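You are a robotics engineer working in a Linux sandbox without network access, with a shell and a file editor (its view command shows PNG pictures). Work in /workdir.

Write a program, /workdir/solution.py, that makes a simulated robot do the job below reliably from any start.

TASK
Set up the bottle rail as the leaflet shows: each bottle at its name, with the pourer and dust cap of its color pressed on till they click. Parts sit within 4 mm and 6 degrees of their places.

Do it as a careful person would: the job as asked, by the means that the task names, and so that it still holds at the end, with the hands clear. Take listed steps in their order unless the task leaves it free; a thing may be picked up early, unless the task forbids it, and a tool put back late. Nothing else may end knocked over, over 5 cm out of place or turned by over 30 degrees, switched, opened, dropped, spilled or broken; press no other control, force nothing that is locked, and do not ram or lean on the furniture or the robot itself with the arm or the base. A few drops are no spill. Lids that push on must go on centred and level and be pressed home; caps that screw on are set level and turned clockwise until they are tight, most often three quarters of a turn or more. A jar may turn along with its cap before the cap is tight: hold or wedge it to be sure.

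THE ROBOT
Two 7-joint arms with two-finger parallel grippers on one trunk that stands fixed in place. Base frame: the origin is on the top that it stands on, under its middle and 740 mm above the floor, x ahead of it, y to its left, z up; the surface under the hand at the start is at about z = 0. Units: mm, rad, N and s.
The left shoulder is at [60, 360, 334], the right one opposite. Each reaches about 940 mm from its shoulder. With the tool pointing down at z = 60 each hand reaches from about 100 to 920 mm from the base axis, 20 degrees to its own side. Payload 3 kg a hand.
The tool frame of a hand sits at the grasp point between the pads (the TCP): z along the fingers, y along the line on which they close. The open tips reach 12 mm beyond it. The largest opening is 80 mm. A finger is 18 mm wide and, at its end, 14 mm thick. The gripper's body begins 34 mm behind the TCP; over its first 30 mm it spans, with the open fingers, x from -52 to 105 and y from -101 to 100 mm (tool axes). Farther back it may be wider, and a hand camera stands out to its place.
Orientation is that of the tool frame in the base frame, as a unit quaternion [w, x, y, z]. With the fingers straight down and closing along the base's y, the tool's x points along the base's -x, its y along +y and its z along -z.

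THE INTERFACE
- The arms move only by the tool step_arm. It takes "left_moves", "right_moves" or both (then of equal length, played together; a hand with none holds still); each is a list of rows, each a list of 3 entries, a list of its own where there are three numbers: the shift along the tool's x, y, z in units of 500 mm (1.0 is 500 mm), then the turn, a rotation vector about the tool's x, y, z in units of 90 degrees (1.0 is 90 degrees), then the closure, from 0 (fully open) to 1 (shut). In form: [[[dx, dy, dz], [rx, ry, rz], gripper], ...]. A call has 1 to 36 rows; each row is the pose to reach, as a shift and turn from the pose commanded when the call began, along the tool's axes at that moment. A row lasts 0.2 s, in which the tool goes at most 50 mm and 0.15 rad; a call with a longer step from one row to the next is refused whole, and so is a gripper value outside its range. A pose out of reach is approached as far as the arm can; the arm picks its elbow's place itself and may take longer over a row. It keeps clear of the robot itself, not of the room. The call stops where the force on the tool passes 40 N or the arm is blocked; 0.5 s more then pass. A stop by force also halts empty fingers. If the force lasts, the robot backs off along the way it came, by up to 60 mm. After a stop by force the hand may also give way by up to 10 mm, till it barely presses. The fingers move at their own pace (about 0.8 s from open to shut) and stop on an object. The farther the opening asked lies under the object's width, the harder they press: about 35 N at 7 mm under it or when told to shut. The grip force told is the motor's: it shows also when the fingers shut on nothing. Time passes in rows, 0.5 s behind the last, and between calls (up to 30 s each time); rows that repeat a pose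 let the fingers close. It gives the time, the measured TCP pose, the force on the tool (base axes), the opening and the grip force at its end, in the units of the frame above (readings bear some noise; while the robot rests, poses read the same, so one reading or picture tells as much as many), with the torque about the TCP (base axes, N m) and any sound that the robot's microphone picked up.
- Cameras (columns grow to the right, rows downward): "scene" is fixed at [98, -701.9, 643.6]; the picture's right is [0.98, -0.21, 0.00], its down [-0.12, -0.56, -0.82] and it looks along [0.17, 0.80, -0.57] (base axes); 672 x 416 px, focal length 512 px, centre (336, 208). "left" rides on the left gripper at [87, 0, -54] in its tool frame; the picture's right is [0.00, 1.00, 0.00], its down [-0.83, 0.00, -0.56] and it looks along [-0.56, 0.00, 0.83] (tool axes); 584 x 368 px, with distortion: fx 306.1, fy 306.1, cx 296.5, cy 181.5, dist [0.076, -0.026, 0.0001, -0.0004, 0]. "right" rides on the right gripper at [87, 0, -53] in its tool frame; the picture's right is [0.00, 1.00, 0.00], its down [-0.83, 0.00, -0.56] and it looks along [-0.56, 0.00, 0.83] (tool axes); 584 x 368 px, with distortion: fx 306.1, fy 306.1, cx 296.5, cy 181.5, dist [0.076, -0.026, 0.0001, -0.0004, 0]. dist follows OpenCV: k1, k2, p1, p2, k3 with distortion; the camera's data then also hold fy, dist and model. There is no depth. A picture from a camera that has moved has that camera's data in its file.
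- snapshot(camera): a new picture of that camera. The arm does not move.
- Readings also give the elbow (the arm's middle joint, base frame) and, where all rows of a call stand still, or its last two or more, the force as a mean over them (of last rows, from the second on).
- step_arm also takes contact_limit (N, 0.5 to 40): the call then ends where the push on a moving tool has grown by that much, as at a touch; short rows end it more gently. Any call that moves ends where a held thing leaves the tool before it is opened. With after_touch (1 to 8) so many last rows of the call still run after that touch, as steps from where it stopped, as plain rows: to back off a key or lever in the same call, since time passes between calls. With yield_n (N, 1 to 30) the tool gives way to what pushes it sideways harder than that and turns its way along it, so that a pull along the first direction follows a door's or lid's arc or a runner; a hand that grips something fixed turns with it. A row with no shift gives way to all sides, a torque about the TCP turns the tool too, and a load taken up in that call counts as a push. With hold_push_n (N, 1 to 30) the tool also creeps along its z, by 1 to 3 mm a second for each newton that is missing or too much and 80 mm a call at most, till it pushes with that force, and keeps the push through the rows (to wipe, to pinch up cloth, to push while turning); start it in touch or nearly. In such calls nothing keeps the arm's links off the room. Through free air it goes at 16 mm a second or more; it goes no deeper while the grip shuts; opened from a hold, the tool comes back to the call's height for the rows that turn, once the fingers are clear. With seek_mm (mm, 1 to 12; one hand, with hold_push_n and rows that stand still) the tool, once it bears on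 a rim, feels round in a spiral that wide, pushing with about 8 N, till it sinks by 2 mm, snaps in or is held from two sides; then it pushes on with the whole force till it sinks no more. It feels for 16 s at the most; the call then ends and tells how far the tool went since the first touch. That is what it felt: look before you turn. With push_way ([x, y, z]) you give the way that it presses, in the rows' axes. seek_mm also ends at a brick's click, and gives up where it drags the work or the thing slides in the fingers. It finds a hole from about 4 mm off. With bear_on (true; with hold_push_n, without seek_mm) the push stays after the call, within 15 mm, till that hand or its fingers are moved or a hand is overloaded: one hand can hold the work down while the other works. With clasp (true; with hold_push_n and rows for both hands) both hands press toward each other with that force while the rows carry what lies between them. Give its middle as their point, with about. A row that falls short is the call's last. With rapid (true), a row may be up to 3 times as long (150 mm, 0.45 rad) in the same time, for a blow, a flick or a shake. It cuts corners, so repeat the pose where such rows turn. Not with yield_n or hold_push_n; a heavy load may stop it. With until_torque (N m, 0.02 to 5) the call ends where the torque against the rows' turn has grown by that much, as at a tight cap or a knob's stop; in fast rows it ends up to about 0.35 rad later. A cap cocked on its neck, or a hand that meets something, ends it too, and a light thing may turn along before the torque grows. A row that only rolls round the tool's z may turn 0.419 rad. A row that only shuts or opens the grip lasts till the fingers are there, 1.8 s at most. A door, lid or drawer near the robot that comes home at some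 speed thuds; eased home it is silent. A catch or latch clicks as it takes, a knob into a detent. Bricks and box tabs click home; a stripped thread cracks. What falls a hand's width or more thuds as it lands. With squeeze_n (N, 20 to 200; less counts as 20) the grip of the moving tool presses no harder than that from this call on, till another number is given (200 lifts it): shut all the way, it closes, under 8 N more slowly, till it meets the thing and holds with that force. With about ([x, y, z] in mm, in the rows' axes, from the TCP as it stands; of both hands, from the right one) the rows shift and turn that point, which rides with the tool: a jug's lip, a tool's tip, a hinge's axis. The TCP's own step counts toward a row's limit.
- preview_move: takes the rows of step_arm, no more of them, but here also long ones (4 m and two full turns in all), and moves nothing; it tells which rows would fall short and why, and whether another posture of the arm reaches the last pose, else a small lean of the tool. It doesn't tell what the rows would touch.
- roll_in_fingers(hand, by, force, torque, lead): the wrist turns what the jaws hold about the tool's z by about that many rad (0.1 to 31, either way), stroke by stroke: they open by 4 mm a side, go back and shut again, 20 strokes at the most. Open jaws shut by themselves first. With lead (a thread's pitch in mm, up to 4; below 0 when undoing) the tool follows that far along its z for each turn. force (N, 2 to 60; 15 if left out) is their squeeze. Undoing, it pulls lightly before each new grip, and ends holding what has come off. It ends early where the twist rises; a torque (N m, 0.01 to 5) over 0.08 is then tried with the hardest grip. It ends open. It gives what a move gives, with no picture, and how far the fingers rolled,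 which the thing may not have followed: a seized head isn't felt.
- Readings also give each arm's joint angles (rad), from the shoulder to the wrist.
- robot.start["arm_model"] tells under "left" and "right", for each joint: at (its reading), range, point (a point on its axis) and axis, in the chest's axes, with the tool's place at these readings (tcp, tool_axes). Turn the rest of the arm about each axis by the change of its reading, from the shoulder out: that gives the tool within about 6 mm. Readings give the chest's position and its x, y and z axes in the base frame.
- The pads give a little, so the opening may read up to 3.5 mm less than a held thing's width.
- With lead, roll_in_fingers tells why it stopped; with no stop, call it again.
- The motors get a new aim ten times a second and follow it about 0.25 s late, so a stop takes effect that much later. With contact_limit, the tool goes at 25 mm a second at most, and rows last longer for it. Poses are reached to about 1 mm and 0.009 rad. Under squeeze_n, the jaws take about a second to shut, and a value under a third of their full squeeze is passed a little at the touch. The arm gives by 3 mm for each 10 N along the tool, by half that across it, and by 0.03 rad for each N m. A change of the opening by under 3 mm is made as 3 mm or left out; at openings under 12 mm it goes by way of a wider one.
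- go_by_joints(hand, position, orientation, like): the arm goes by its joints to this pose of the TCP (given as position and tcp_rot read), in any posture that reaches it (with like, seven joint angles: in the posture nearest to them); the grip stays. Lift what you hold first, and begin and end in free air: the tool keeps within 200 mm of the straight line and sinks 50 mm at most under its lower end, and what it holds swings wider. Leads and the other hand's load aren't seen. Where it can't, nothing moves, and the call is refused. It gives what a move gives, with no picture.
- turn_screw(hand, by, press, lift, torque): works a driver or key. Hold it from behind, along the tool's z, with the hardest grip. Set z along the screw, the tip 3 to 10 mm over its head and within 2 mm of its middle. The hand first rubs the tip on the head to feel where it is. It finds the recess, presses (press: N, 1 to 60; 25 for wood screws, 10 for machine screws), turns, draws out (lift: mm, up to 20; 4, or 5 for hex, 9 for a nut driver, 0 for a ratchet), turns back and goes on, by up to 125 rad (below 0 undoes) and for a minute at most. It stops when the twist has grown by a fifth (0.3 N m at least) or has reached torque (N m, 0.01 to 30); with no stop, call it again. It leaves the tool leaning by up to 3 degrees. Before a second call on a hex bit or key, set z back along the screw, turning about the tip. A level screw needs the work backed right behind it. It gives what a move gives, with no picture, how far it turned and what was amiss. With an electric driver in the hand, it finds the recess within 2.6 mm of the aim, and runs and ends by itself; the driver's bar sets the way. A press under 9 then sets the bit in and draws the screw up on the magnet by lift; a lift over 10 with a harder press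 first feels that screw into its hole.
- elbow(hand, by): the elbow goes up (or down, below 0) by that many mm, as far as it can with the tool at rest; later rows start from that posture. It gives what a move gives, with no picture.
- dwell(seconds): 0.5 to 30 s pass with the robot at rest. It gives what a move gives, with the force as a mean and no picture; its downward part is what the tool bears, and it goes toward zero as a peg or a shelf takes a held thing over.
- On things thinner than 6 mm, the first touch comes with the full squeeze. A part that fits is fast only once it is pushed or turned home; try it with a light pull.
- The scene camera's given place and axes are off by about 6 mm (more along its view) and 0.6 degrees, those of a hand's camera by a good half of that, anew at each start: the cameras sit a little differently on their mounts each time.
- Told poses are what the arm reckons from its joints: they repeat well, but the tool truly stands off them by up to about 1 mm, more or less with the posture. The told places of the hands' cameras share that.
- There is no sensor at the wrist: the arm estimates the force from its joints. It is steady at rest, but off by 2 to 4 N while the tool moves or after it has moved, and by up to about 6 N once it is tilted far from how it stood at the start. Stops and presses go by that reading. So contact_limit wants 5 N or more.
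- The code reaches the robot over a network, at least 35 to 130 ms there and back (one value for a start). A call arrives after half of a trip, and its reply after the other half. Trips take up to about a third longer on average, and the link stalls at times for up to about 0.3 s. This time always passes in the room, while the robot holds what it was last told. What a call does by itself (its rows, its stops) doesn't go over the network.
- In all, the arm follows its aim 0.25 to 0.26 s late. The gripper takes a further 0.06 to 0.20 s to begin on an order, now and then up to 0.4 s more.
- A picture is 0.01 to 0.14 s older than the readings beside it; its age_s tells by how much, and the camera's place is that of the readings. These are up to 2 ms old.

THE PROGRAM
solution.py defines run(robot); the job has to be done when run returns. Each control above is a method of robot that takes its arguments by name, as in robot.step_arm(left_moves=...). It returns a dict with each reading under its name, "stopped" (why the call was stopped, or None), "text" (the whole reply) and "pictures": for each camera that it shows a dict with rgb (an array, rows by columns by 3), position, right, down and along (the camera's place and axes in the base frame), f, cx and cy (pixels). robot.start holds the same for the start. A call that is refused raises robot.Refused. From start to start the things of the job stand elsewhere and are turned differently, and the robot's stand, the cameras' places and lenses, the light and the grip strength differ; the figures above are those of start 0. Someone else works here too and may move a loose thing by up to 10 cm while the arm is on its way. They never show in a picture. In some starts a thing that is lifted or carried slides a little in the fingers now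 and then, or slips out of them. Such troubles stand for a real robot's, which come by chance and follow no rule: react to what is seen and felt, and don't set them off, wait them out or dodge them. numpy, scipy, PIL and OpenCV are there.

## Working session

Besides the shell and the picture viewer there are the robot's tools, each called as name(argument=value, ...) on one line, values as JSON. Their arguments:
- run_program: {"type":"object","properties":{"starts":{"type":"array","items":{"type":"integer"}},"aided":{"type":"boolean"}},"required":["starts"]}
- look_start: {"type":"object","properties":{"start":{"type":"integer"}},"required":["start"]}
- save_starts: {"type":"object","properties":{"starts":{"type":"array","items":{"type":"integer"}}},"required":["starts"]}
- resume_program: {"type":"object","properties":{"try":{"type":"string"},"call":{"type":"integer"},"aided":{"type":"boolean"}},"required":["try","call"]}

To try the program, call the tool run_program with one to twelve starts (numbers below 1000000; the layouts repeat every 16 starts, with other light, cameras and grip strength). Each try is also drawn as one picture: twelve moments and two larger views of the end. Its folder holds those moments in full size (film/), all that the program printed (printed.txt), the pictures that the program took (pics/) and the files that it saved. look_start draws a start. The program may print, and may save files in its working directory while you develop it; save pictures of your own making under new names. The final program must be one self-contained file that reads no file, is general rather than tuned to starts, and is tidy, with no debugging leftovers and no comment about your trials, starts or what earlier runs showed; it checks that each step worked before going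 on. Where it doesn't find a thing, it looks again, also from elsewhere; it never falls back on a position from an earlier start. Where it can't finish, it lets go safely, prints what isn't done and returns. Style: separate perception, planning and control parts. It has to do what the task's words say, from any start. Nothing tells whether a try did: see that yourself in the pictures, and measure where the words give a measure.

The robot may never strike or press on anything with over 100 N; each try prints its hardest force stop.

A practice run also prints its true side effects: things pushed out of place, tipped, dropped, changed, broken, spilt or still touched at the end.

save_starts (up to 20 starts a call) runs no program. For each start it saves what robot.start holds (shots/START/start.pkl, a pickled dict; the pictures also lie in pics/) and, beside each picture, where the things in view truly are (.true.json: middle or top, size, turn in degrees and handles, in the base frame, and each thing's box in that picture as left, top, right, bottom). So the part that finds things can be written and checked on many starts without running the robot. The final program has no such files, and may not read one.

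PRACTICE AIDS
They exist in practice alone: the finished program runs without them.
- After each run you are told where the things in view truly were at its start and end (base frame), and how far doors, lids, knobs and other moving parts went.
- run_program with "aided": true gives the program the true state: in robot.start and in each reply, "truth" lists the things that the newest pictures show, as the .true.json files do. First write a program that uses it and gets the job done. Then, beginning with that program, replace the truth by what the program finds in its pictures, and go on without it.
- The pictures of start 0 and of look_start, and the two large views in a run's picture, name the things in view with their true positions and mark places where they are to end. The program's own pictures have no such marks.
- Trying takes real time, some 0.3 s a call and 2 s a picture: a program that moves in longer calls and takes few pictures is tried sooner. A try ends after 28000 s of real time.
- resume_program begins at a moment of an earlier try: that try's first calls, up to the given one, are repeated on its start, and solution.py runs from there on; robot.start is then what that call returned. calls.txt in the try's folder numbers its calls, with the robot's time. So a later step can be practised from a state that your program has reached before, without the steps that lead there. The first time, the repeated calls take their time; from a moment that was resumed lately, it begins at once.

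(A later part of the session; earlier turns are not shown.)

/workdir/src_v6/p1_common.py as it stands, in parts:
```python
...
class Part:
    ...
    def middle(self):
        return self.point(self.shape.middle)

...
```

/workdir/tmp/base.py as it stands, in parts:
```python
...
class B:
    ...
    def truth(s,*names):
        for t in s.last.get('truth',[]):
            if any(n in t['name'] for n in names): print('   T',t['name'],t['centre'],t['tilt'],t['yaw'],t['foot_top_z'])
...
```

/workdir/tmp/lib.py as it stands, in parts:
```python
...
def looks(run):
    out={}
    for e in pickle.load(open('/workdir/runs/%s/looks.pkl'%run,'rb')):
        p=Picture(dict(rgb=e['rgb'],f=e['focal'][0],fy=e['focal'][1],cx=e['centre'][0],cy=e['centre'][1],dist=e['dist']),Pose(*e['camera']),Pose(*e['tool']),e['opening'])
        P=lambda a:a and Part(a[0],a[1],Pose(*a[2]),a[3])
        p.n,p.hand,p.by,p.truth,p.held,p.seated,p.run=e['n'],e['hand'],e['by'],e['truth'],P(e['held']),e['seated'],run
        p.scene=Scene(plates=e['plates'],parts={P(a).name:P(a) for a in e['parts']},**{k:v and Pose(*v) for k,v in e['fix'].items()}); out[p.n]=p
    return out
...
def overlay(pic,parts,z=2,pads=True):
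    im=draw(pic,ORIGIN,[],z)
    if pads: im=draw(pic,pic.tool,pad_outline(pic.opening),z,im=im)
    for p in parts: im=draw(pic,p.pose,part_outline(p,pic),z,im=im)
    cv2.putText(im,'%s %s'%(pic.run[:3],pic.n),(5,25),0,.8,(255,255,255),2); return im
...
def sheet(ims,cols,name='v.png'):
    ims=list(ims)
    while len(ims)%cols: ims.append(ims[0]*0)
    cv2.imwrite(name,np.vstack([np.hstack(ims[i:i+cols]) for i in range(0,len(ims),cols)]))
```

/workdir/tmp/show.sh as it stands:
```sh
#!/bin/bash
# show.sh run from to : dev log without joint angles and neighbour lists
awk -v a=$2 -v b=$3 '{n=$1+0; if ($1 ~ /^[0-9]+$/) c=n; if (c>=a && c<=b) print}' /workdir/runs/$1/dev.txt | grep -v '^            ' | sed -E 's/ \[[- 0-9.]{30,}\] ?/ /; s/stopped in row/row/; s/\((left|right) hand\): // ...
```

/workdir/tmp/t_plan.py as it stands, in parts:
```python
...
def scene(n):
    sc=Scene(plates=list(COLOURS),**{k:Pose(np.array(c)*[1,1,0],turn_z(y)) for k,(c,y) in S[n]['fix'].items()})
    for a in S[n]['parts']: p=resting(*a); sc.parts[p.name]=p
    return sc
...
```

```bash
cd /workdir; tmp/show.sh 036_start1015 365 700 200 | grep -v ' st [lr] \| gj [lr] ' | head -60; cat runs/036_start1015/printed.txt | tail -40
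```

```text
367  668   (truth moved) blue dust cap [171.0, 110.0, 293.0] -> [311.0, -221.0, 8.0] 93
367  668 find_parts 
372  674 take_hold 0.87 err(depth,lat,z) [1. 0. 0.] tilt 93/93 yaw 24/-65
377  687 measure_held blue cap 0.92 shift [ 0.2  0.1 -0.1] turn 0.7 err(depth,lat,z) [0.3 0.6 0.5] tilt 1/0
380  690 measure_held blue cap 0.92 shift [ 0.1 -0.  -0.1] turn 0.2 err(depth,lat,z) [0.4 0.2 0.3] tilt 0/1
380  690 measure_seated blue pourer 0.00 shift [0. 0. 0.] err(depth,lat,z) [ 0.6  0.2 -0.1] tilt 0/0
383  693 measure_held blue cap 0.92 shift [-0. -0.  0.] turn 0.1 err(depth,lat,z) [0.3 0.5 0.6] tilt 0/1
383  693 measure_seated blue pourer 0.68 shift [-0.9  1.9  0.8] err(depth,lat,z) [2.7 0.5 0.6] tilt 0/0
383  693 push_home goal [172.5 105.1 203.4] slant 79
387  697 measure_held blue cap 0.65 shift [ 0.2 -0.  -0.2] turn 0.4 err(depth,lat,z) [-0.4 -0.2  0.1] tilt 1/1
394  706   (truth moved) blue dust cap [169.0, 112.0, 220.0] -> [170.0, 111.0, 199.0] 0
394  706 measure_seated blue cap 0.49 shift [-0.1 -0.4  0.3] err(depth,lat,z) [1.1 0.  2. ] tilt 0/0
395  707 
==== choose left green cap [ 118. -180.    8.]  az 0 lean 0 h 19 open 35 cost 3.7 cpu 2
399  716 find_parts 
404  722 take_hold 0.89 err(depth,lat,z) [ 1.7 -0.3 -0.2] tilt 94/94 yaw -92/-92
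410  733 measure_held green cap 0.93 shift [ 1.2  0.1 -0.6] turn 1.0 err(depth,lat,z) [-0.3 -0.2  1.4] tilt 1/1
413  736 measure_held green cap 0.93 shift [-0.1  0.   0.1] turn 0.0 err(depth,lat,z) [-0.  -0.4  1.1] tilt 0/0
413  736 measure_seated green pourer 0.00 shift [0. 0. 0.] err(depth,lat,z) [-0.3  0.2 -0.4] tilt 0/0
416  739 measure_held green cap 0.78 shift [-0.1 -0.   0.1] turn 0.0 err(depth,lat,z) [-0.2  0.3  0.7] tilt 0/0
416  739 measure_seated green pourer 0.30 shift [-0.   0.4  1.4] err(depth,lat,z) [0.1 0.3 1. ] tilt 0/0
416  739 push_home goal [391.8 108.  203.6] slant 93
420  743 measure_held green cap 0.61 shift [ 0.  -0.1 -0. ] turn 0.0 err(depth,lat,z) [-0.3 -0.2  1. ] tilt 0/0
427  752   (truth moved) green dust cap [391.0, 115.0, 218.0] -> [392.0, 115.0, 199.0] 0
427  752 measure_seated green cap 0.36 shift [-0.3 -0.5 -0. ] err(depth,lat,z) [-0.8  0.5  0.6] tilt 0/0
428  753 
==== choose left red cap [255.  -8.   8.] aside az 180 lean -35 h 16 open 35 cost 0.9 cpu 6
433  767 find_parts 
438  772 take_hold 0.94 err(depth,lat,z) [ 0.2  0.  -0.3] tilt 94/94 yaw 53/53
440  775 plan_move_aside [301. 298.   8.]
445  815 
==== choose right red cap [300. 298.   7.]  az 0 lean -15 h 19 open 36 cost 2.8 cpu 8
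452  834   (truth moved) red dust cap [254.0, -7.0, 8.0] -> [300.0, 297.0, 8.0] 93
452  834 find_parts 
457  839 take_hold 0.82 err(depth,lat,z) [ 0.3 -0.4 -0.5] tilt 93/93 yaw -128/-46
464  849 measure_held red cap 0.96 shift [-0.  -0.1 -0.2] turn 0.6 err(depth,lat,z) [ 0.8 -0.3  1.1] tilt 0/1
467  852 measure_held red cap 0.96 shift [-0.  0. -0.] turn 0.1 err(depth,lat,z) [0.4 0.6 1.2] tilt 0/1
467  852 measure_seated red pourer 0.00 shift [0. 0. 0.] err(depth,lat,z) [ 0.6 -0.1 -0.2] tilt 0/0
470  855 measure_held red cap 0.95 shift [-0.  0.  0.] turn 0.1 err(depth,lat,z) [0.8 0.2 1.2] tilt 0/1
470  855 measure_seated red pourer 0.74 shift [-0.1  0.9  0.7] err(depth,lat,z) [1.5 0.  0.6] tilt 0/0
470  855 push_home goal [318.  107.1 203. ] slant 79
474  859 measure_held red cap 0.67 shift [ 0.1 -0.  -0.2] turn 0.5 err(depth,lat,z) [ 0.4 -0.2  1. ] tilt 1/1
481  868   (truth moved) red dust cap [318.0, 115.0, 219.0] -> [318.0, 114.0, 199.0] 0
481  868 measure_seated red cap 0.55 shift [0.3 0.8 0.2] err(depth,lat,z) [ 2.3 -0.2  1.8] tilt 0/0
486  875 measure_seated blue cap 0.63 shift [ 1.1 -1.4 -0.9] err(depth,lat,z) [-0.4 -0.8  0.7] tilt 0/0
486  875 measure_seated green cap 0.76 shift [0.2 0.5 0.1] err(depth,lat,z) [0.1 0.1 0.7] tilt 0/0
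486  875 measure_seated red cap 0.72 shift [ 0.5 -1.  -0.4] err(depth,lat,z) [ 0.6 -0.4  1.2] tilt 0/0
487  880 real 1885 cpu 242
The blue bottle is in place.
The red bottle is in place.
The green bottle is in place.
The yellow bottle is in place.
The blue pourer is in place.
The green pourer is in place.
The red pourer is in place.
Trying again: the yellow pourer lies otherwise than planned.
Trying again: the yellow pourer cannot be put on as it is held.
Trying again: the yellow pourer slipped out of the fingers.
Trying again: no arm can get at the remaining pourers.
Trying again: the right arm stopped short.
Trying again: the right arm stopped short.
Trying again: the right arm stopped short.
The blue cap is in place.
The green cap is in place.
The red cap is in place.
Not done: yellow pourer, yellow cap.
```

```bash
cd /workdir; cat tmp/lib.py; cat tmp/t_plan.py | head -60; cat tmp/dev.py; ls runs/036_start1015 runs/036_start1015/pics | head -40
```

```text
import sys,os; sys.path.insert(0,'/workdir/tmp')
from data import *; from base import q2R
from mont import mont
for f in ('p1_common.py','see1.py','see2.py','see3.py','see4.py','kin.py','obst.py','plan.py','ctl.py','job.py'):
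    if os.path.exists('/workdir/src/'+f): exec(compile(open('/workdir/src/'+f).read(),'/workdir/src/'+f,'exec'))
np.set_printoptions(suppress=True,linewidth=200)
def told(p): 
    R=np.array([p['right'],p['down'],p['along']]).T; u,_,v=np.linalg.svd(R); return Pose(np.array(p['position'],float),u@v)
def tcp(o,h): return Pose(np.array(o[h+'_position']),q2R(o[h+'_tcp_rot']))
def calibrated(L,start=None,verbose=False):
    """list of pictures with .tag .hand .truth"""
    o0=start or L[-1][2]; out=[]; M={}
    for h in ('left','right'):
        p=o0['pictures'][h]; t=tcp(o0,h).relative(told(p)); m,s=calibrate_mount(Picture(p,t,ORIGIN,o0[h+'_gripper_width'])); M[h]=(t,m)
        if verbose: print(h,np.round(m.position,1),round(s,2),end=' ')
    for tag,h,o in L:
        if h not in M: continue
        t,m=M[h]; p=o['pictures'][h]; tool=tcp(o,h); pic=Picture(p,tool.carry(m),tool,o.get(h+'_gripper_width',80)); pic.tag,pic.hand,pic.truth=tag,h,{x['name']:x for x in o.get('truth',[])}; out.append(pic)
    return out
def draw(pic,pose,edges,z=4,box=None,im=None):
    if im is None: im=cv2.resize(np.clip(pic.rgb,0,255).astype(np.uint8)[...,::-1],None,fx=z,fy=z,interpolation=cv2.INTER_CUBIC)
    for e in edges:
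        for u in pic.project(pose.to_base(e.points)): cv2.circle(im,tuple(np.round((u+.5)*z-.5).astype(int).tolist()),1,(255,0,255),-1)
    return im if box is None else im[max(0,box[1])*z:box[3]*z,max(0,box[0])*z:box[2]*z]
def ortho(pic,o,ex,ey,xr,yr,res,step=5):
    from cam import grid
    X,Y=np.meshgrid(np.arange(xr[0],xr[1],res),np.arange(yr[1],yr[0],-res)); uv=pic.project(np.array(o)+X[...,None]*ex+Y[...,None]*ey).astype(np.float32)
    return grid(cv2.remap(np.clip(pic.rgb,0,255).astype(np.uint8)[...,::-1],uv[...,0],uv[...,1],cv2.INTER_CUBIC),xr,yr,res,step)
BN={'blue':'light rum','yellow':'gold rum','red':'dark rum','green':'lime juice'}
def tname(kind,c): return 'small %s bottle'%BN[c] if kind=='bottle' else c+(' pourer' if kind=='pourer' else ' dust cap')
def perr(p,t):
    c=p.point(p.shape.length/2); yaw=np.degrees(np.arctan2(p.axis[1],p.axis[0])); tilt=np.degrees(np.arccos(p.axis[2]))
    return c-t['centre'],tilt-t['tilt'],((yaw-t['yaw']+180)%360-180 if p.kind=='cap' and t['tilt']>45 else 0)
def looks(run):
    out={}
    for e in pickle.load(open('/workdir/runs/%s/looks.pkl'%run,'rb')):
        p=Picture(dict(rgb=e['rgb'],f=e['focal'][0],fy=e['focal'][1],cx=e['centre'][0],cy=e['centre'][1],dist=e['dist']),Pose(*e['camera']),Pose(*e['tool']),e['opening'])
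        P=lambda a:a and Part(a[0],a[1],Pose(*a[2]),a[3])
        p.n,p.hand,p.by,p.truth,p.held,p.seated,p.run=e['n'],e['hand'],e['by'],e['truth'],P(e['held']),e['seated'],run
        p.scene=Scene(plates=e['plates'],parts={P(a).name:P(a) for a in e['parts']},**{k:v and Pose(*v) for k,v in e['fix'].items()}); out[p.n]=p
    return out
def snapto(part,pic):
    """the part moved to its true centre"""
    t=pic.truth[tname(part.kind,part.colour)]; return part.at(part.pose.shifted(np.array(t['centre'])-part.point(part.shape.length/2)))
def overlay(pic,parts,z=2,pads=True):
    im=draw(pic,ORIGIN,[],z)
    if pads: im=draw(pic,pic.tool,pad_outline(pic.opening),z,im=im)
    for p in parts: im=draw(pic,p.pose,part_outline(p,pic),z,im=im)
    cv2.putText(im,'%s %s'%(pic.run[:3],pic.n),(5,25),0,.8,(255,255,255),2); return im
def held_looks(kind=None):
    out=[]
    for e in pickle.load(open('/workdir/runs/held/looks.pkl','rb')):
        if kind and e['held'][0]!=kind: continue
        p=Picture(dict(rgb=e['rgb'],f=e['focal'][0],fy=e['focal'][1],cx=e['centre'][0],cy=e['centre'][1],dist=e['dist']),Pose(*e['camera']),Pose(*e['tool']),e['opening'])
        P=lambda a:a and Part(a[0],a[1],Pose(*a[2]),a[3])
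        p.n,p.hand,p.by,p.truth,p.held,p.seated,p.run=e['n'],e['hand'],e['by'],e['truth'],P(e['held']),e['seated'],e['run']
        p.scene=Scene(plates=e['plates'],parts={P(a).name:P(a) for a in e['parts']},**{k:v and Pose(*v) for k,v in e['fix'].items()}); out.append(p)
    return out
def crop(p,parts=(),z=3,box=(226,175,366,315),text=''):
    im=draw(p,ORIGIN,[],z)
    for q in parts:
        s=held_view(p,q); P=squeezed(q,p.opening); im=draw(s,P,part_outline(q.at(P),s),z,im=im)
    im=np.ascontiguousarray(im[box[1]*z:box[3]*z,box[0]*z:box[2]*z]); cv2.putText(im,'%s %s %s'%(p.run[4:].replace('start','s'),p.n,text),(3,16),0,.55,(255,255,255),2); return im
def sheet(ims,cols,name='v.png'):
    ims=list(ims)
    while len(ims)%cols: ims.append(ims[0]*0)
    cv2.imwrite(name,np.vstack([np.hstack(ims[i:i+cols]) for i in range(0,len(ims),cols)]))
from lib import *
import time
S=pickle.load(open('scenes.pkl','rb')); K={h:Kinematics(S['model'][h],np.array([0,0,334.])) for h in ('left','right')}
stand=stand_surface([k.shoulder for k in K.values()])
def scene(n):
    sc=Scene(plates=list(COLOURS),**{k:Pose(np.array(c)*[1,1,0],turn_z(y)) for k,(c,y) in S[n]['fix'].items()})
    for a in S[n]['parts']: p=resting(*a); sc.parts[p.name]=p
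    return sc
def park(h):
    return Arm.HOME
def slant(part,v):
    a=v.goal.relative(part.pose).rotation[:,2]; return np.degrees(np.arctan2(-a[0],-a[2]))
def PL(h,sc): o='left' if h=='right' else 'right'; return Planner(K[h],park(h),sc,np.r_[stand,K[o].surface(park(o))])
def direct(sc,p):
    best=bh=None
    for h in (('left','right') if p.kind=='bottle' else ('right','left')):
        if best and best.cost<2.5: break
        v=PL(h,sc).plan_take(p,best.cost-.5 if best else np.inf)
        if v: best,bh=v,h
    return best,bh
def job(n):
    sc=scene(n); out='%2d'%n; t0=time.time()
    for kind in SHAPES:
        out+=' '; todo=list(COLOURS); again=[]
        while todo:
            c=todo.pop(0); p=sc.parts[c+' '+kind]; best,bh=direct(sc,p)
            if best and best.cost<4.5:
                if best.cost>3: out+='|%s%s%s l%.0f s%.0f h%d o%d c%.1f w%d '%(c[0],kind[0],bh[0].upper(),np.degrees(best.grasp.lean),slant(p,best),best.grasp.height,best.opening,best.cost,len(best.waypoints))
            elif c not in again: again.append(c); todo.append(c); continue
            else:
                out+='|%s%s HARD %s %s '%(c[0],kind[0],best and round(best.cost,1),p.middle[:2].round()); t1=time.time()
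                G=[(v.cost,h,v) for h in K for v in [PL(h,sc).plan_grab(p)] if v]
                if G:
                    _,h,v=min(G); out+=h[0]+' a%.0f l%.0f h%d c%.1f '%(np.degrees(v.grasp.azimuth),np.degrees(v.grasp.lean),v.grasp.height,v.cost); t2=time.time()
                    m=plan_move_aside(p,PL(h,sc).later(v.posture,sc.without(p),v.grasp.hold(p)),[PL(k,sc) for k in ('right','left')])
                    out+='-> %s %.0fs+%.0fs '%(m and m.middle[:2].round(),t2-t1,time.time()-t2)
                else: out+='NO GRAB'
            sc.parts[p.name]=p.at(Pose(sc.seat(p),np.eye(3)))
    return out+' %.0fs'%(time.time()-t0)
if __name__=='__main__':
    from multiprocessing import Pool
    for s in Pool(2).imap(job,[int(a) for a in sys.argv[1:]] or range(16)): print(s,flush=True)


# ---- development logging only
import pickle, time as _time, traceback
np.set_printoptions(suppress=True, linewidth=200)
_BN={'blue':'light rum','yellow':'gold rum','red':'dark rum','green':'lime juice'}
_D=dict(f=None,truth={},log=[],link=None,pic=None,t=0,n=0)
def _w(*a): print('%3d %4.0f'%(_D['n'],_D['t']),*a,file=_D['f'],flush=True)
def _tn(p): return 'small %s bottle'%_BN[p.colour] if p.kind=='bottle' else p.colour+(' pourer' if p.kind=='pourer' else ' dust cap')
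def _err(p,axes=None):
    t=_D['truth'].get(_tn(p))
    if not t: return ''
    e=p.point(p.shape.length/2)-t['centre']
    w=unit((p.middle-_D['pic'].camera.position)*[1,1,0]); e=np.array([e@w,e@np.cross(UP,w),e[2]])
    return 'err(depth,lat,z) %s tilt %.0f/%.0f'%(e.round(1),np.degrees(np.arccos(np.clip(p.axis[2],-1,1))),t['tilt'])+(' yaw %.0f/%.0f'%(np.degrees(p.azimuth),t['yaw']) if p.kind=='cap' and not p.standing else '')
_call=Link.call
def _logged_call(self,control,**kw):
    h=kw.get('hand') or kw.get('camera') or ('left' if 'left_moves' in kw else 'right'); q0=np.array(self.readings[h+'_joint angles']); t0=self.readings['time_s']
    try: r=_call(self,control,**kw)
    except Mishap as m: _w('  REFUSED',control,h,m,kw.get('position'),kw.get('like'),q0); raise
    _D['n']+=1; R=self.readings; _D['t']=R['time_s']; q=np.array(R[h+'_joint angles'])
    if control=='snapshot':
        old=_D['truth']; new={t['name']:t for t in r.get('truth',[])}
        _D['truth']=new; _D.setdefault('all',{})
        for n,t in new.items():
            o=_D['all'].get(n)
            if o and np.linalg.norm(np.subtract(o['centre'],t['centre']))>3 and not any(a.held and _tn(a.held)==n for a in _D['job'].arms.values()): _w('  (truth moved)',n,o['centre'],'->',t['centre'],t['tilt'])
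            _D['all'][n]=t
    x=(' STOP '+r['stopped'][:150] if r.get('stopped') else '')+(' HEARD '+str(r['heard']) if r.get('heard') else '')+(' OUT-OF-REACH' if 'out of reach' in r['text'] else '')
    if control=='go_by_joints': _w('  gj',h[0],np.round(kw['position']),'dq %.2f dt %.1f off %.2f'%(np.abs(q-q0).max(),R['time_s']-t0,np.abs(q-kw['like']).max()),q.round(2),x)
    if control=='step_arm': _w('  st',h[0],len(kw[h+'_moves']),kw.get('contact_limit',''),R[h+'_position'],'F',R[h+'_contact_force'],'w',R[h+'_gripper_width'],R[h+'_grasp_force'],q.round(2),x)
    return r
Link.call=_logged_call
_look=Arm.look
def _logged_look(self):
    p=_look(self); q=copy.copy(p); q.__dict__.pop('maps',None); q.rgb=q.rgb.astype(np.uint8)
    P=lambda a:(a.position,a.rotation); T=lambda a:(a.kind,a.colour,P(a.pose),a.score); sc=_D['job'].scene
    _D['log'].append(dict(n=_D['n'],hand=self.hand,by=[f.name for f in traceback.extract_stack()[-4:-1]],rgb=q.rgb,camera=P(p.camera),tool=P(p.tool),opening=p.opening,joints=self.joints,focal=p.focal,centre=p.centre,dist=p.distortion,truth=_D['truth'],held=self.held and T(self.held),parts=[T(a) for a in sc.parts.values()],fix={k:getattr(sc,k) and P(getattr(sc,k)) for k in ('rail','block','leaflet')},plates=sc.plates,seated=set(_D['job'].seated)))
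    _D['pic']=p; return p
Arm.look=_logged_look
def _wrap(name,show):
    f=globals()[name]
    def g(*a,**k):
        r=f(*a,**k); _w(name,show(r,*a)); return r
    globals()[name]=g
_wrap('find_parts',lambda r,pics,*a:''.join('\n            %s %.2f %s'%(n,p.score,_err(p)) for n,p in r.items()))
_wrap('measure_held',lambda r,pic,h:'%s %.2f shift %s turn %.1f %s'%(r.name,r.score,(r.pose.position-h.pose.position).round(1),np.degrees(angle_between(r.axis,h.axis)),_err(r.at(pic.tool.carry(r.pose)))))
_wrap('measure_seated',lambda r,pic,p:'%s %.2f shift %s %s'%(r.name,r.score,(r.pose.position-p.pose.position).round(1),_err(r)))
_wrap('measure_rail',lambda r,pics,p:'%.2f n%d shift %s true %s got %s'%(r.support,r.points,(r.pose.position-p.position).round(1),(_D['truth'].get('bottle rail') or {}).get('centre'),r.pose.position.round(1)))
_wrap('find_fixture',lambda r,pics,n:'%s %.2f %s'%(n,r.support,r.pose.position.round(1)))
_wrap('calibrate_mount',lambda r,*a:'%.2f %s'%(r[1],r[0].position.round(1)))
_wrap('plan_move_aside',lambda r,*a:r and r.middle.round())
_choose=Job.choose
def _logged_choose(self,parts):
    t=_time.process_time(); r=_choose(self,parts)
    if r: a,p,v,s=r; _w('\n==== choose',a.hand,p.name,p.middle.round(),'aside' if s else '','az %.0f lean %.0f h %d open %.0f cost %.1f cpu %.0f'%(np.degrees(v.grasp.azimuth),np.degrees(v.grasp.lean),v.grasp.height,v.opening,v.cost,_time.process_time()-t))
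    return r
Job.choose=_logged_choose
_hold=Arm.take_hold
def _logged_hold(self,part): _w('take_hold %.2f'%part.score,_err(part)); return _hold(self,part)
Arm.take_hold=_logged_hold
_push=Job.put_on
def _logged_push(self,arm,goal): _w('push_home goal',goal.position.round(1),'slant %.0f'%np.degrees(angle_between(goal.rotation[:,2],-UP))); return _push(self,arm,goal)
Job.put_on=_logged_push
def _mishap_init(self,*a): Exception.__init__(self,*a); _w('MISHAP',*a)
Mishap.__init__=_mishap_init
_init=Job.__init__
def _job_init(self,robot): _D['job']=self; _init(self,robot)
Job.__init__=_job_init
_run=run
def run(robot):
    _D['f']=open('dev.txt','w'); t=_time.time()
    try: _run(robot)
    finally:
        pickle.dump(_D['log'],open('looks.pkl','wb')); _w('real %.0f cpu %.0f'%(_time.time()-t,_time.process_time()))
runs/036_start1015:
calls.txt
dev.txt
film
film.png
looks.pkl
pics
printed.txt
solution.py

runs/036_start1015/pics:
000_left.json
000_left.png
000_right.json
000_right.png
000_scene.json
000_scene.png
007_right.json
007_right.png
011_right.json
011_right.png
014_right.json
014_right.png
019_left.json
019_left.png
023_left.json
023_left.png
026_left.json
026_left.png
031_right.json
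031_right.png
037_right.json
037_right.png
041_right.json
041_right.png
051_right.json
051_right.png
054_right.json
054_right.png
058_right.json
```

```bash
cd /workdir/tmp; cat > t_1015.py <<'E'
from t_plan import *
L=looks('036_start1015')
ims=[]
for n in (311,314,327,331):
    k=min(L,key=lambda m:abs(m-n)); p=L[k]
    ims.append(overlay(p,[p.scene.parts['yellow pourer']],z=1,pads=False))
    print(k,p.hand,p.by,p.truth.get('yellow pourer'),p.scene.parts['yellow pourer'].middle.round(),np.degrees(p.scene.parts['yellow pourer'].azimuth))
sheet(ims,2)
for q in L[max(k for k in L if k<340)].scene.parts.values(): print(q.name,q.middle.round(),q.standing)
sc=L[max(k for k in L if k<340)].scene
print(sc.rail.position,sc.rail.rotation[:,0],sc.leaflet.position,sc.block and sc.block.position)
E
python3 t_1015.py; grep -n -A6 '^31[147]\|^32[037]\|^331' ../runs/036_start1015/dev.txt | grep -i 'yellow\|find_parts' 
```

```text
311 left ['<genexpr>', 'find_on_table', 'view'] {'name': 'yellow pourer', 'centre': [177.0, 204.0, 15.0], 'size': [30.0, 30.0, 69.0], 'yaw': -95.0, 'tilt': 92, 'foot_top_z': [-8.0, 37.0]} [239. 204.  15.] -171.0895004145509
314 left ['<genexpr>', 'find_on_table', 'view'] {'name': 'yellow pourer', 'centre': [177.0, 204.0, 15.0], 'size': [30.0, 30.0, 69.0], 'yaw': -95.0, 'tilt': 92, 'foot_top_z': [-8.0, 37.0]} [239. 204.  15.] -171.0895004145509
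327 right ['<genexpr>', 'find_on_table', 'view'] {'name': 'yellow pourer', 'centre': [177.0, 204.0, 15.0], 'size': [30.0, 30.0, 69.0], 'yaw': -95.0, 'tilt': 92, 'foot_top_z': [-8.0, 37.0]} [239. 204.  15.] -171.0895004145509
331 left ['<genexpr>', 'find_on_table', 'view'] {'name': 'yellow pourer', 'centre': [177.0, 204.0, 15.0], 'size': [30.0, 30.0, 69.0], 'yaw': -95.0, 'tilt': 92, 'foot_top_z': [-8.0, 37.0]} [188. 202.  16.] 169.44679644330384
blue cap [ 309. -213.    8.] False
yellow cap [ 199. -118.    8.] False
red cap [255.  -8.   8.] False
green cap [ 118. -180.    8.] False
blue bottle [171. 111.  80.] True
red bottle [318. 115.  80.] True
green bottle [392. 115.  80.] True
yellow bottle [243. 111.  80.] True
blue pourer [171. 111. 170.] True
green pourer [392. 115. 170.] True
red pourer [318. 115. 170.] True
yellow pourer [185. 203.  16.] False
[280.15854259 111.91746604   0.        ] [0.99995992 0.00895289 0.        ] [579.47546225 -15.77856984   0.        ] [ 386.49018328 -200.39007937    0.        ]
340:311  545 find_parts 
342:314  548 find_parts 
344:317  552 find_parts 
346:320  555 find_parts 
348:323  558 find_parts 
351:327  568 find_parts 
352-            yellow pourer 0.81 err(depth,lat,z) [-2.9 -3.6 -0.9] tilt 109/92
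356:331  592 find_parts 
357-            yellow pourer 0.78 err(depth,lat,z) [-1.9  1.1 -0.9] tilt 109/92
```

View /workdir/tmp/v.png

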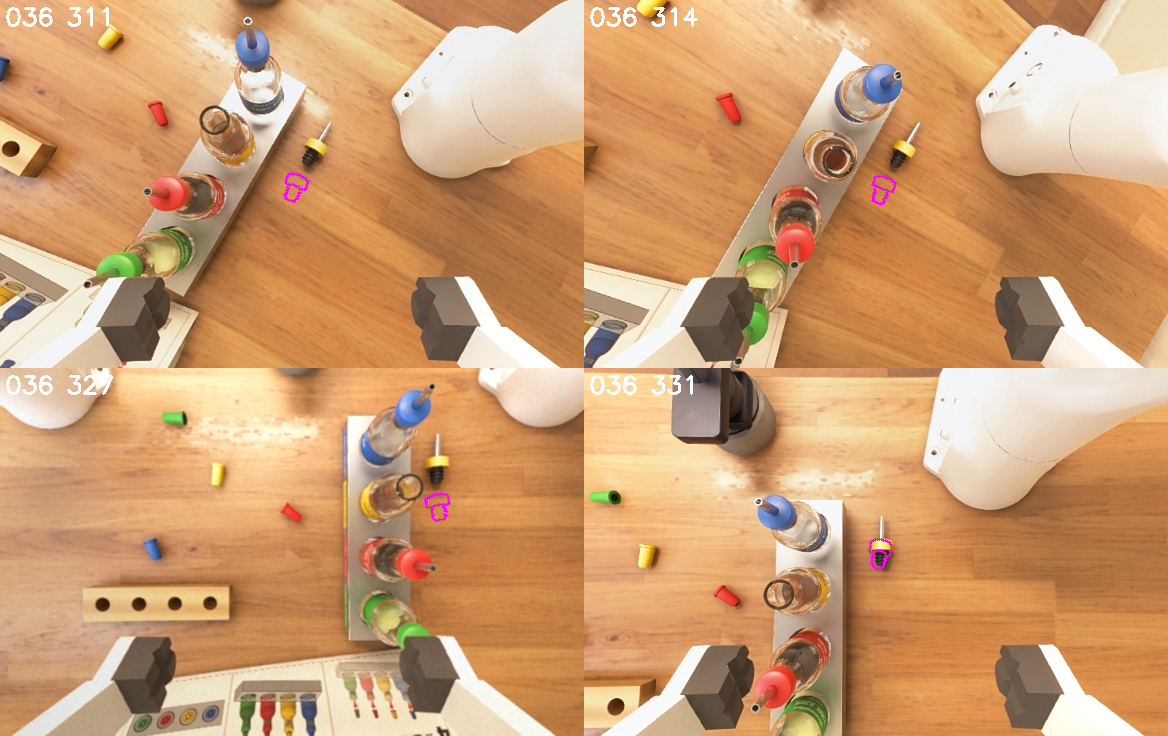

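```bash
cd /workdir; cat src/see3.py
```

```text
def top_outline(size, shown_by):
    half_length, half_width, height = size[0] / 2, size[1] / 2, size[2]
    corners = np.array([(-half_length, -half_width, height), (half_length, -half_width, height),
                        (half_length, half_width, height), (-half_length, half_width, height)])
    return [straight_edge(corners[i], corners[(i + 1) % 4], (0, 0, height), shown_by,
                          int(size[i % 2] / 6)) for i in range(4)]


def rail_outline():
    return top_outline(RAIL_SIZE, "pale") + [
        round_edge(np.array([offset, 0.0, RAIL_SIZE[2]]), WELL_RADIUS, "bright", 32, hole=True)
        for offset in WELL_OFFSETS]


def leaflet_outline(up_to):
    """The foot of the leaflet's front, and its two leaning sides up to that height."""
    half_width, half_depth, height = LEAFLET_SIZE[0] / 2, LEAFLET_SIZE[1] / 2, LEAFLET_SIZE[2]
    left, right = np.array([-half_width, -half_depth, 0]), np.array([half_width, -half_depth, 0])
    rise, inside = np.array([0, half_depth * up_to / height, up_to]), (0, -half_depth / 2, height / 2)
    return [straight_edge(start, end, inside, "pale", int(np.linalg.norm(end - start) / 6))
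            for start, end in ((left, right), (left, left + rise), (right, right + rise))]


def search_table(pictures, outline, height, full_turn, count=5):
    """The poses on the table at which a level outline at that height meets edges best."""
    cell = 4.0
    xs, ys = np.arange(-80, 880, cell), np.arange(-760, 840, cell)
    grid = np.stack(np.meshgrid(xs, ys, [height], indexing="ij"), -1)[:, :, 0]
    falls = {edge.shown_by: np.zeros(grid.shape[:2], complex) for edge in outline}
    views = np.zeros(grid.shape[:2])
    for picture in pictures:
        pixels = picture.project(grid)
        seen = cv2.erode(np.uint8(picture.sample("open", pixels) > 0.99), np.ones((5, 5)))
        views += seen
        for name in falls:
            along_x, along_y = np.gradient(cv2.GaussianBlur(picture.sample(name, pixels), (0, 0), 1.0))
            fall = -(along_x + 1j * along_y)
            falls[name] += seen * fall / (np.abs(fall) + 0.03)
    spectra = {name: np.fft.fft2(fall / np.maximum(views, 1)) for name, fall in falls.items()}

    best, best_angle = np.full(views.shape, -np.inf), np.zeros(views.shape)
    for angle in np.arange(0, 2 * np.pi if full_turn else np.pi, 0.045):
        stamps = {name: np.zeros(views.shape, complex) for name in falls}
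        for edge in outline:
            normals = np.cross(edge.tangents, UP)
            normals *= np.sign(((edge.points - edge.inside) * normals).sum(axis=1, keepdims=True))
            cells = np.round(edge.points @ turn_z(angle).T / cell).astype(int)
            np.add.at(stamps[edge.shown_by], (cells[:, 0], cells[:, 1]),
                      (normals[:, 0] + 1j * normals[:, 1]) * np.exp(1j * angle))
        score = np.fft.ifft2(sum(spectra[name] * np.fft.fft2(stamps[name]).conj() for name in falls)).real
        best_angle[score > best] = angle
        best = np.maximum(best, score)

    poses = []
    for _ in range(count):
        peak = np.unravel_index(best.argmax(), best.shape)
        poses.append(Pose(grid[peak] * [1, 1, 0], turn_z(best_angle[peak])))
        best[np.linalg.norm(grid - grid[peak], axis=-1) < 30] = -np.inf
    return poses


def fit_fixture(pictures, pose, outline, reaches):
    def place(values):
        return Pose(pose.position + [values[0], values[1], 0], pose.rotation @ turn_z(values[2]))

    return fit_outline(pictures, place, lambda *_: outline, [20, 20, 0.1], reaches)


def find_fixture(pictures, name):
    """The best fit of the rail, the drying block or the leaflet."""
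    if name == "leaflet":
        guesses = search_table(pictures, leaflet_outline(25), 0.0, True)
        outline, reaches = leaflet_outline(150), (20, 10, 5, 3)
    else:
        outline = rail_outline() if name == "rail" else top_outline(BLOCK_SIZE, "bright")
        guesses, reaches = search_table(pictures, outline, outline[0].points[0, 2], False), (5, 3, 2)
    return max((fit_fixture(pictures, guess, outline, reaches) for guess in guesses),
               key=lambda fit: fit.support * np.sqrt(fit.points))


def read_plates(pictures, rail):
    """The colours of the name plates in the order of the wells, or None if they weren't seen."""
    spots = np.array([(x, 0.0, z) for x in np.linspace(-26, 26, 7) for z in (19, 27, 35)])
    for side in (-1.0, 1.0):
        shades, weights = np.zeros((4, 4)), np.full((4, 1), 1e-6)
        for well, offset in enumerate(WELL_OFFSETS):
            points = rail.to_base(spots + [offset, side * RAIL_SIZE[1] / 2, 0])
            for picture in pictures:
                facing = unit(picture.camera.position - points[0]) @ rail.rotation[:, 1] * side
                pixels = picture.project(points[picture.shows(points)])
                if facing > 0.2 and len(pixels):
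                    shades[well] += [facing * picture.sample(colour, pixels).sum() for colour in COLOURS]
                    weights[well] += facing * len(pixels)
        shades /= weights
        wells, ranked = shades.argmax(axis=0), np.sort(shades, axis=0)
        if weights.min() > 2 and len(set(wells)) == 4 and (ranked[-1] - ranked[-2]).min() > 0.15:
            return [COLOURS[index] for index in np.argsort(wells)]
    return None


def bottle_outline(part, picture):
    """The near half of a bottle's label, and the ring of its rim, which looks dark from above."""
    eye, top = part.pose.to_local(picture.camera.position), RIM_HEIGHT * UP
    radius, edges = part.shape.radius_at(part.shape.middle), []
    if unit(eye - top)[2] > 0.25:
        edges += [round_edge(top, RIM_RADII[0], "dark", 24, hole=True), round_edge(top, RIM_RADII[1], "dark", 24)]
    for height in LABEL:
        ring = round_edge(height * UP, radius, part.colour, 48)
        near = (unit(eye - ring.points) * ring.points * [1, 1, 0]).sum(axis=1) / radius > 0.15
        points = ring.points[near]
        edges.append(Edge(points, ring.tangents[near], points + (np.mean(LABEL) - height) * UP, part.colour))
    distance = np.hypot(*eye[:2])
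    if distance > 2 * radius:
        for side in (-1, 1):
            foot = radius * direction(np.arctan2(eye[1], eye[0]) + side * np.arccos(radius / distance))
            start, end = foot + np.outer(LABEL, UP)
            edges.append(straight_edge(start, end, np.mean(LABEL) * UP, part.colour, 12))
    return [edge for edge in edges if len(edge.points)]


def part_outline(part, picture):
    """The visible outline of a part's coloured and dark pieces."""
    if part.kind == "bottle":
        return bottle_outline(part, picture)
    hulls = []
    for points in part.shape.rings:
        pixels = picture.project(part.pose.to_base(points))
        order = cv2.convexHull(pixels.astype(np.float32), returnPoints=False)[:, 0]
        order = np.r_[order, order[0]]
        hulls.append((points[order], pixels[order]))
    eye, pieces = part.pose.to_local(picture.camera.position), {}
    for index, ((shown_by, profile), (points, pixels)) in enumerate(zip(part.shape.bands, hulls)):
        if shown_by is None:
            continue
        way = np.r_[0, np.cumsum(np.linalg.norm(np.diff(pixels, axis=0), axis=1))]
        stations = np.linspace(0, way[-1], int(np.clip(way[-1] / 2, 8, 70)), endpoint=False)
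        here, ahead = (np.stack([np.interp((stations + lead) % way[-1], way, column) for column in points.T], 1)
                       for lead in (0.0, 0.5))
        spots = picture.project(part.pose.to_base(here))
        keep = np.ones(len(here), bool)
        for other, (other_shown_by, other_profile) in enumerate(part.shape.bands):
            joint = other_profile[0][0] if other > index else other_profile[-1][0]
            in_front = (eye[2] > joint) == (other > index)
            if other != index and (in_front or other_shown_by == shown_by):
                keep &= depth_inside(hulls[other][1], spots) < (-1.0 if other_shown_by != shown_by else 0.0)
        inside = np.tile(np.mean([profile[0][0], profile[-1][0]]) * UP, (len(here), 1))
        pieces.setdefault(shown_by, []).append((here[keep], unit(ahead - here + 1e-9)[keep], inside[keep]))
    edges = [Edge(*map(np.concatenate, zip(*arrays)), part.colour if shown_by == "colour" else shown_by)
             for shown_by, arrays in pieces.items()]
    bore_pixels = -CAP_BORE * picture.focal[0] * eye[2] / (eye @ eye)
    if part.kind == "cap" and bore_pixels > 4:
        edges.append(round_edge(np.zeros(3), CAP_BORE / 2, "bright", int(min(6 * bore_pixels - 20, 24)), hole=True))
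    return [edge for edge in edges if len(edge.points)]


def depth_inside(polygon, pixels):
    """How far pixels lie inside a closed convex polygon as cv2.convexHull orders it."""
    inward = unit(np.diff(polygon, axis=0)[:, ::-1] * [-1.0, 1.0] + 1e-9)
    return (pixels @ inward.T - (polygon[:-1] * inward).sum(axis=1)).min(axis=1)


def fit_part(pictures, part, axes, spread, reaches):
    """Shifts and turns a part, along and about the given axes, till its outline fits."""
    def place(values):
        turn = turn_by(axes @ values[3:])
        return Pose(part.middle + axes @ values[:3] + turn @ (part.pose.position - part.middle),
                    turn @ part.pose.rotation)

    pictures = [picture for picture in pictures
                if picture.shows([part.middle, part.point(0), part.point(part.shape.length)]).any()]
    fit = fit_outline(pictures, place, lambda pose, picture: part_outline(part.at(pose), picture),
                      spread, reaches)
    return replace(part, pose=fit.pose, score=fit.support * min(fit.points / 25, 1.0))


def reaches_for(picture, part, millimetres):
    """Narrowing search widths in pixels, for a part that may be so far from its supposed place."""
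    reach = np.clip(millimetres * picture.focal[0] / np.linalg.norm(part.middle - picture.camera.position), 3, 24)
    return reach, reach / 2, max(reach / 4, 2), 2


def fit_resting(pictures, part, reaches):
    spread = [10, 10, 0.5, 0.005, 0.005, 1e-4] if part.standing else [10, 10, 0.5, 1e-4, 0.03, 0.3]
    return fit_part(pictures, part, turn_z(part.azimuth), spread, reaches)


def colour_spots(picture, colour):
    """The middle pixel and the area of each patch of that colour."""
    patches = cv2.morphologyEx(np.uint8((picture.maps[colour] > 0.55) & (picture.maps["open"] > 0)),
                               cv2.MORPH_CLOSE, np.ones((3, 3)))
    _, _, statistics, middles = cv2.connectedComponentsWithStats(patches)
    return [(middle, row[4]) for middle, row in zip(middles[1:], statistics[1:]) if row[4] >= 25]


def first_glance(picture, part):
    """A quick measure of how well a guessed part covers its colours in the picture."""
    score = 0.0
    for shown_by, profile in part.shape.bands:
        if shown_by:
            heights = np.linspace(profile[0][0], profile[-1][0], 5)
            pixels = picture.project(part.point(heights[:, None]))
            score += picture.sample(part.colour if shown_by == "colour" else shown_by, pixels).clip(0, 1).mean()
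    return score


def guesses_at(picture, kind, colour, pixel, area, levels):
    """The ways in which a part of that kind could rest at these levels so as to show as this patch."""
    guesses = []
    for (elevation, height), level in product(SHAPES[kind].rests, levels):
        middle = picture.on_plane(pixel, level + height)
        scale = picture.focal[0] / picture.camera.to_local(middle)[2]
        least, most = SHAPES[kind].patch
        if not least < area / scale ** 2 < most:
            continue
        if kind == "bottle":
            middle += 18 * unit((middle - picture.camera.position) * [1, 1, 0])
        if elevation == STANDING:
            guesses.append(resting(kind, colour, middle, 0.0, elevation))
            continue
        turned = [resting(kind, colour, middle, azimuth, elevation) for azimuth in np.arange(24) * np.pi / 12]
        scores = np.array([first_glance(picture, part) for part in turned])
        best = int((scores + (np.roll(scores, 1) + np.roll(scores, -1)) / 2).argmax())
        guesses += [turned[best]] + ([turned[best - 12]] if kind == "cap" else [])
    return guesses


def sightings(picture, kind, colour, levels, allowed):
    """All the places where the picture shows something like such a part."""
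    for pixel, area in colour_spots(picture, colour):
        guesses = [part for part in guesses_at(picture, kind, colour, pixel, area, levels) if allowed(part)]
        if guesses:
            reaches = reaches_for(picture, guesses[0], 14 if kind == "bottle" else 5)
            yield max((fit_resting([picture], part, reaches) for part in guesses), key=lambda part: part.score)
```

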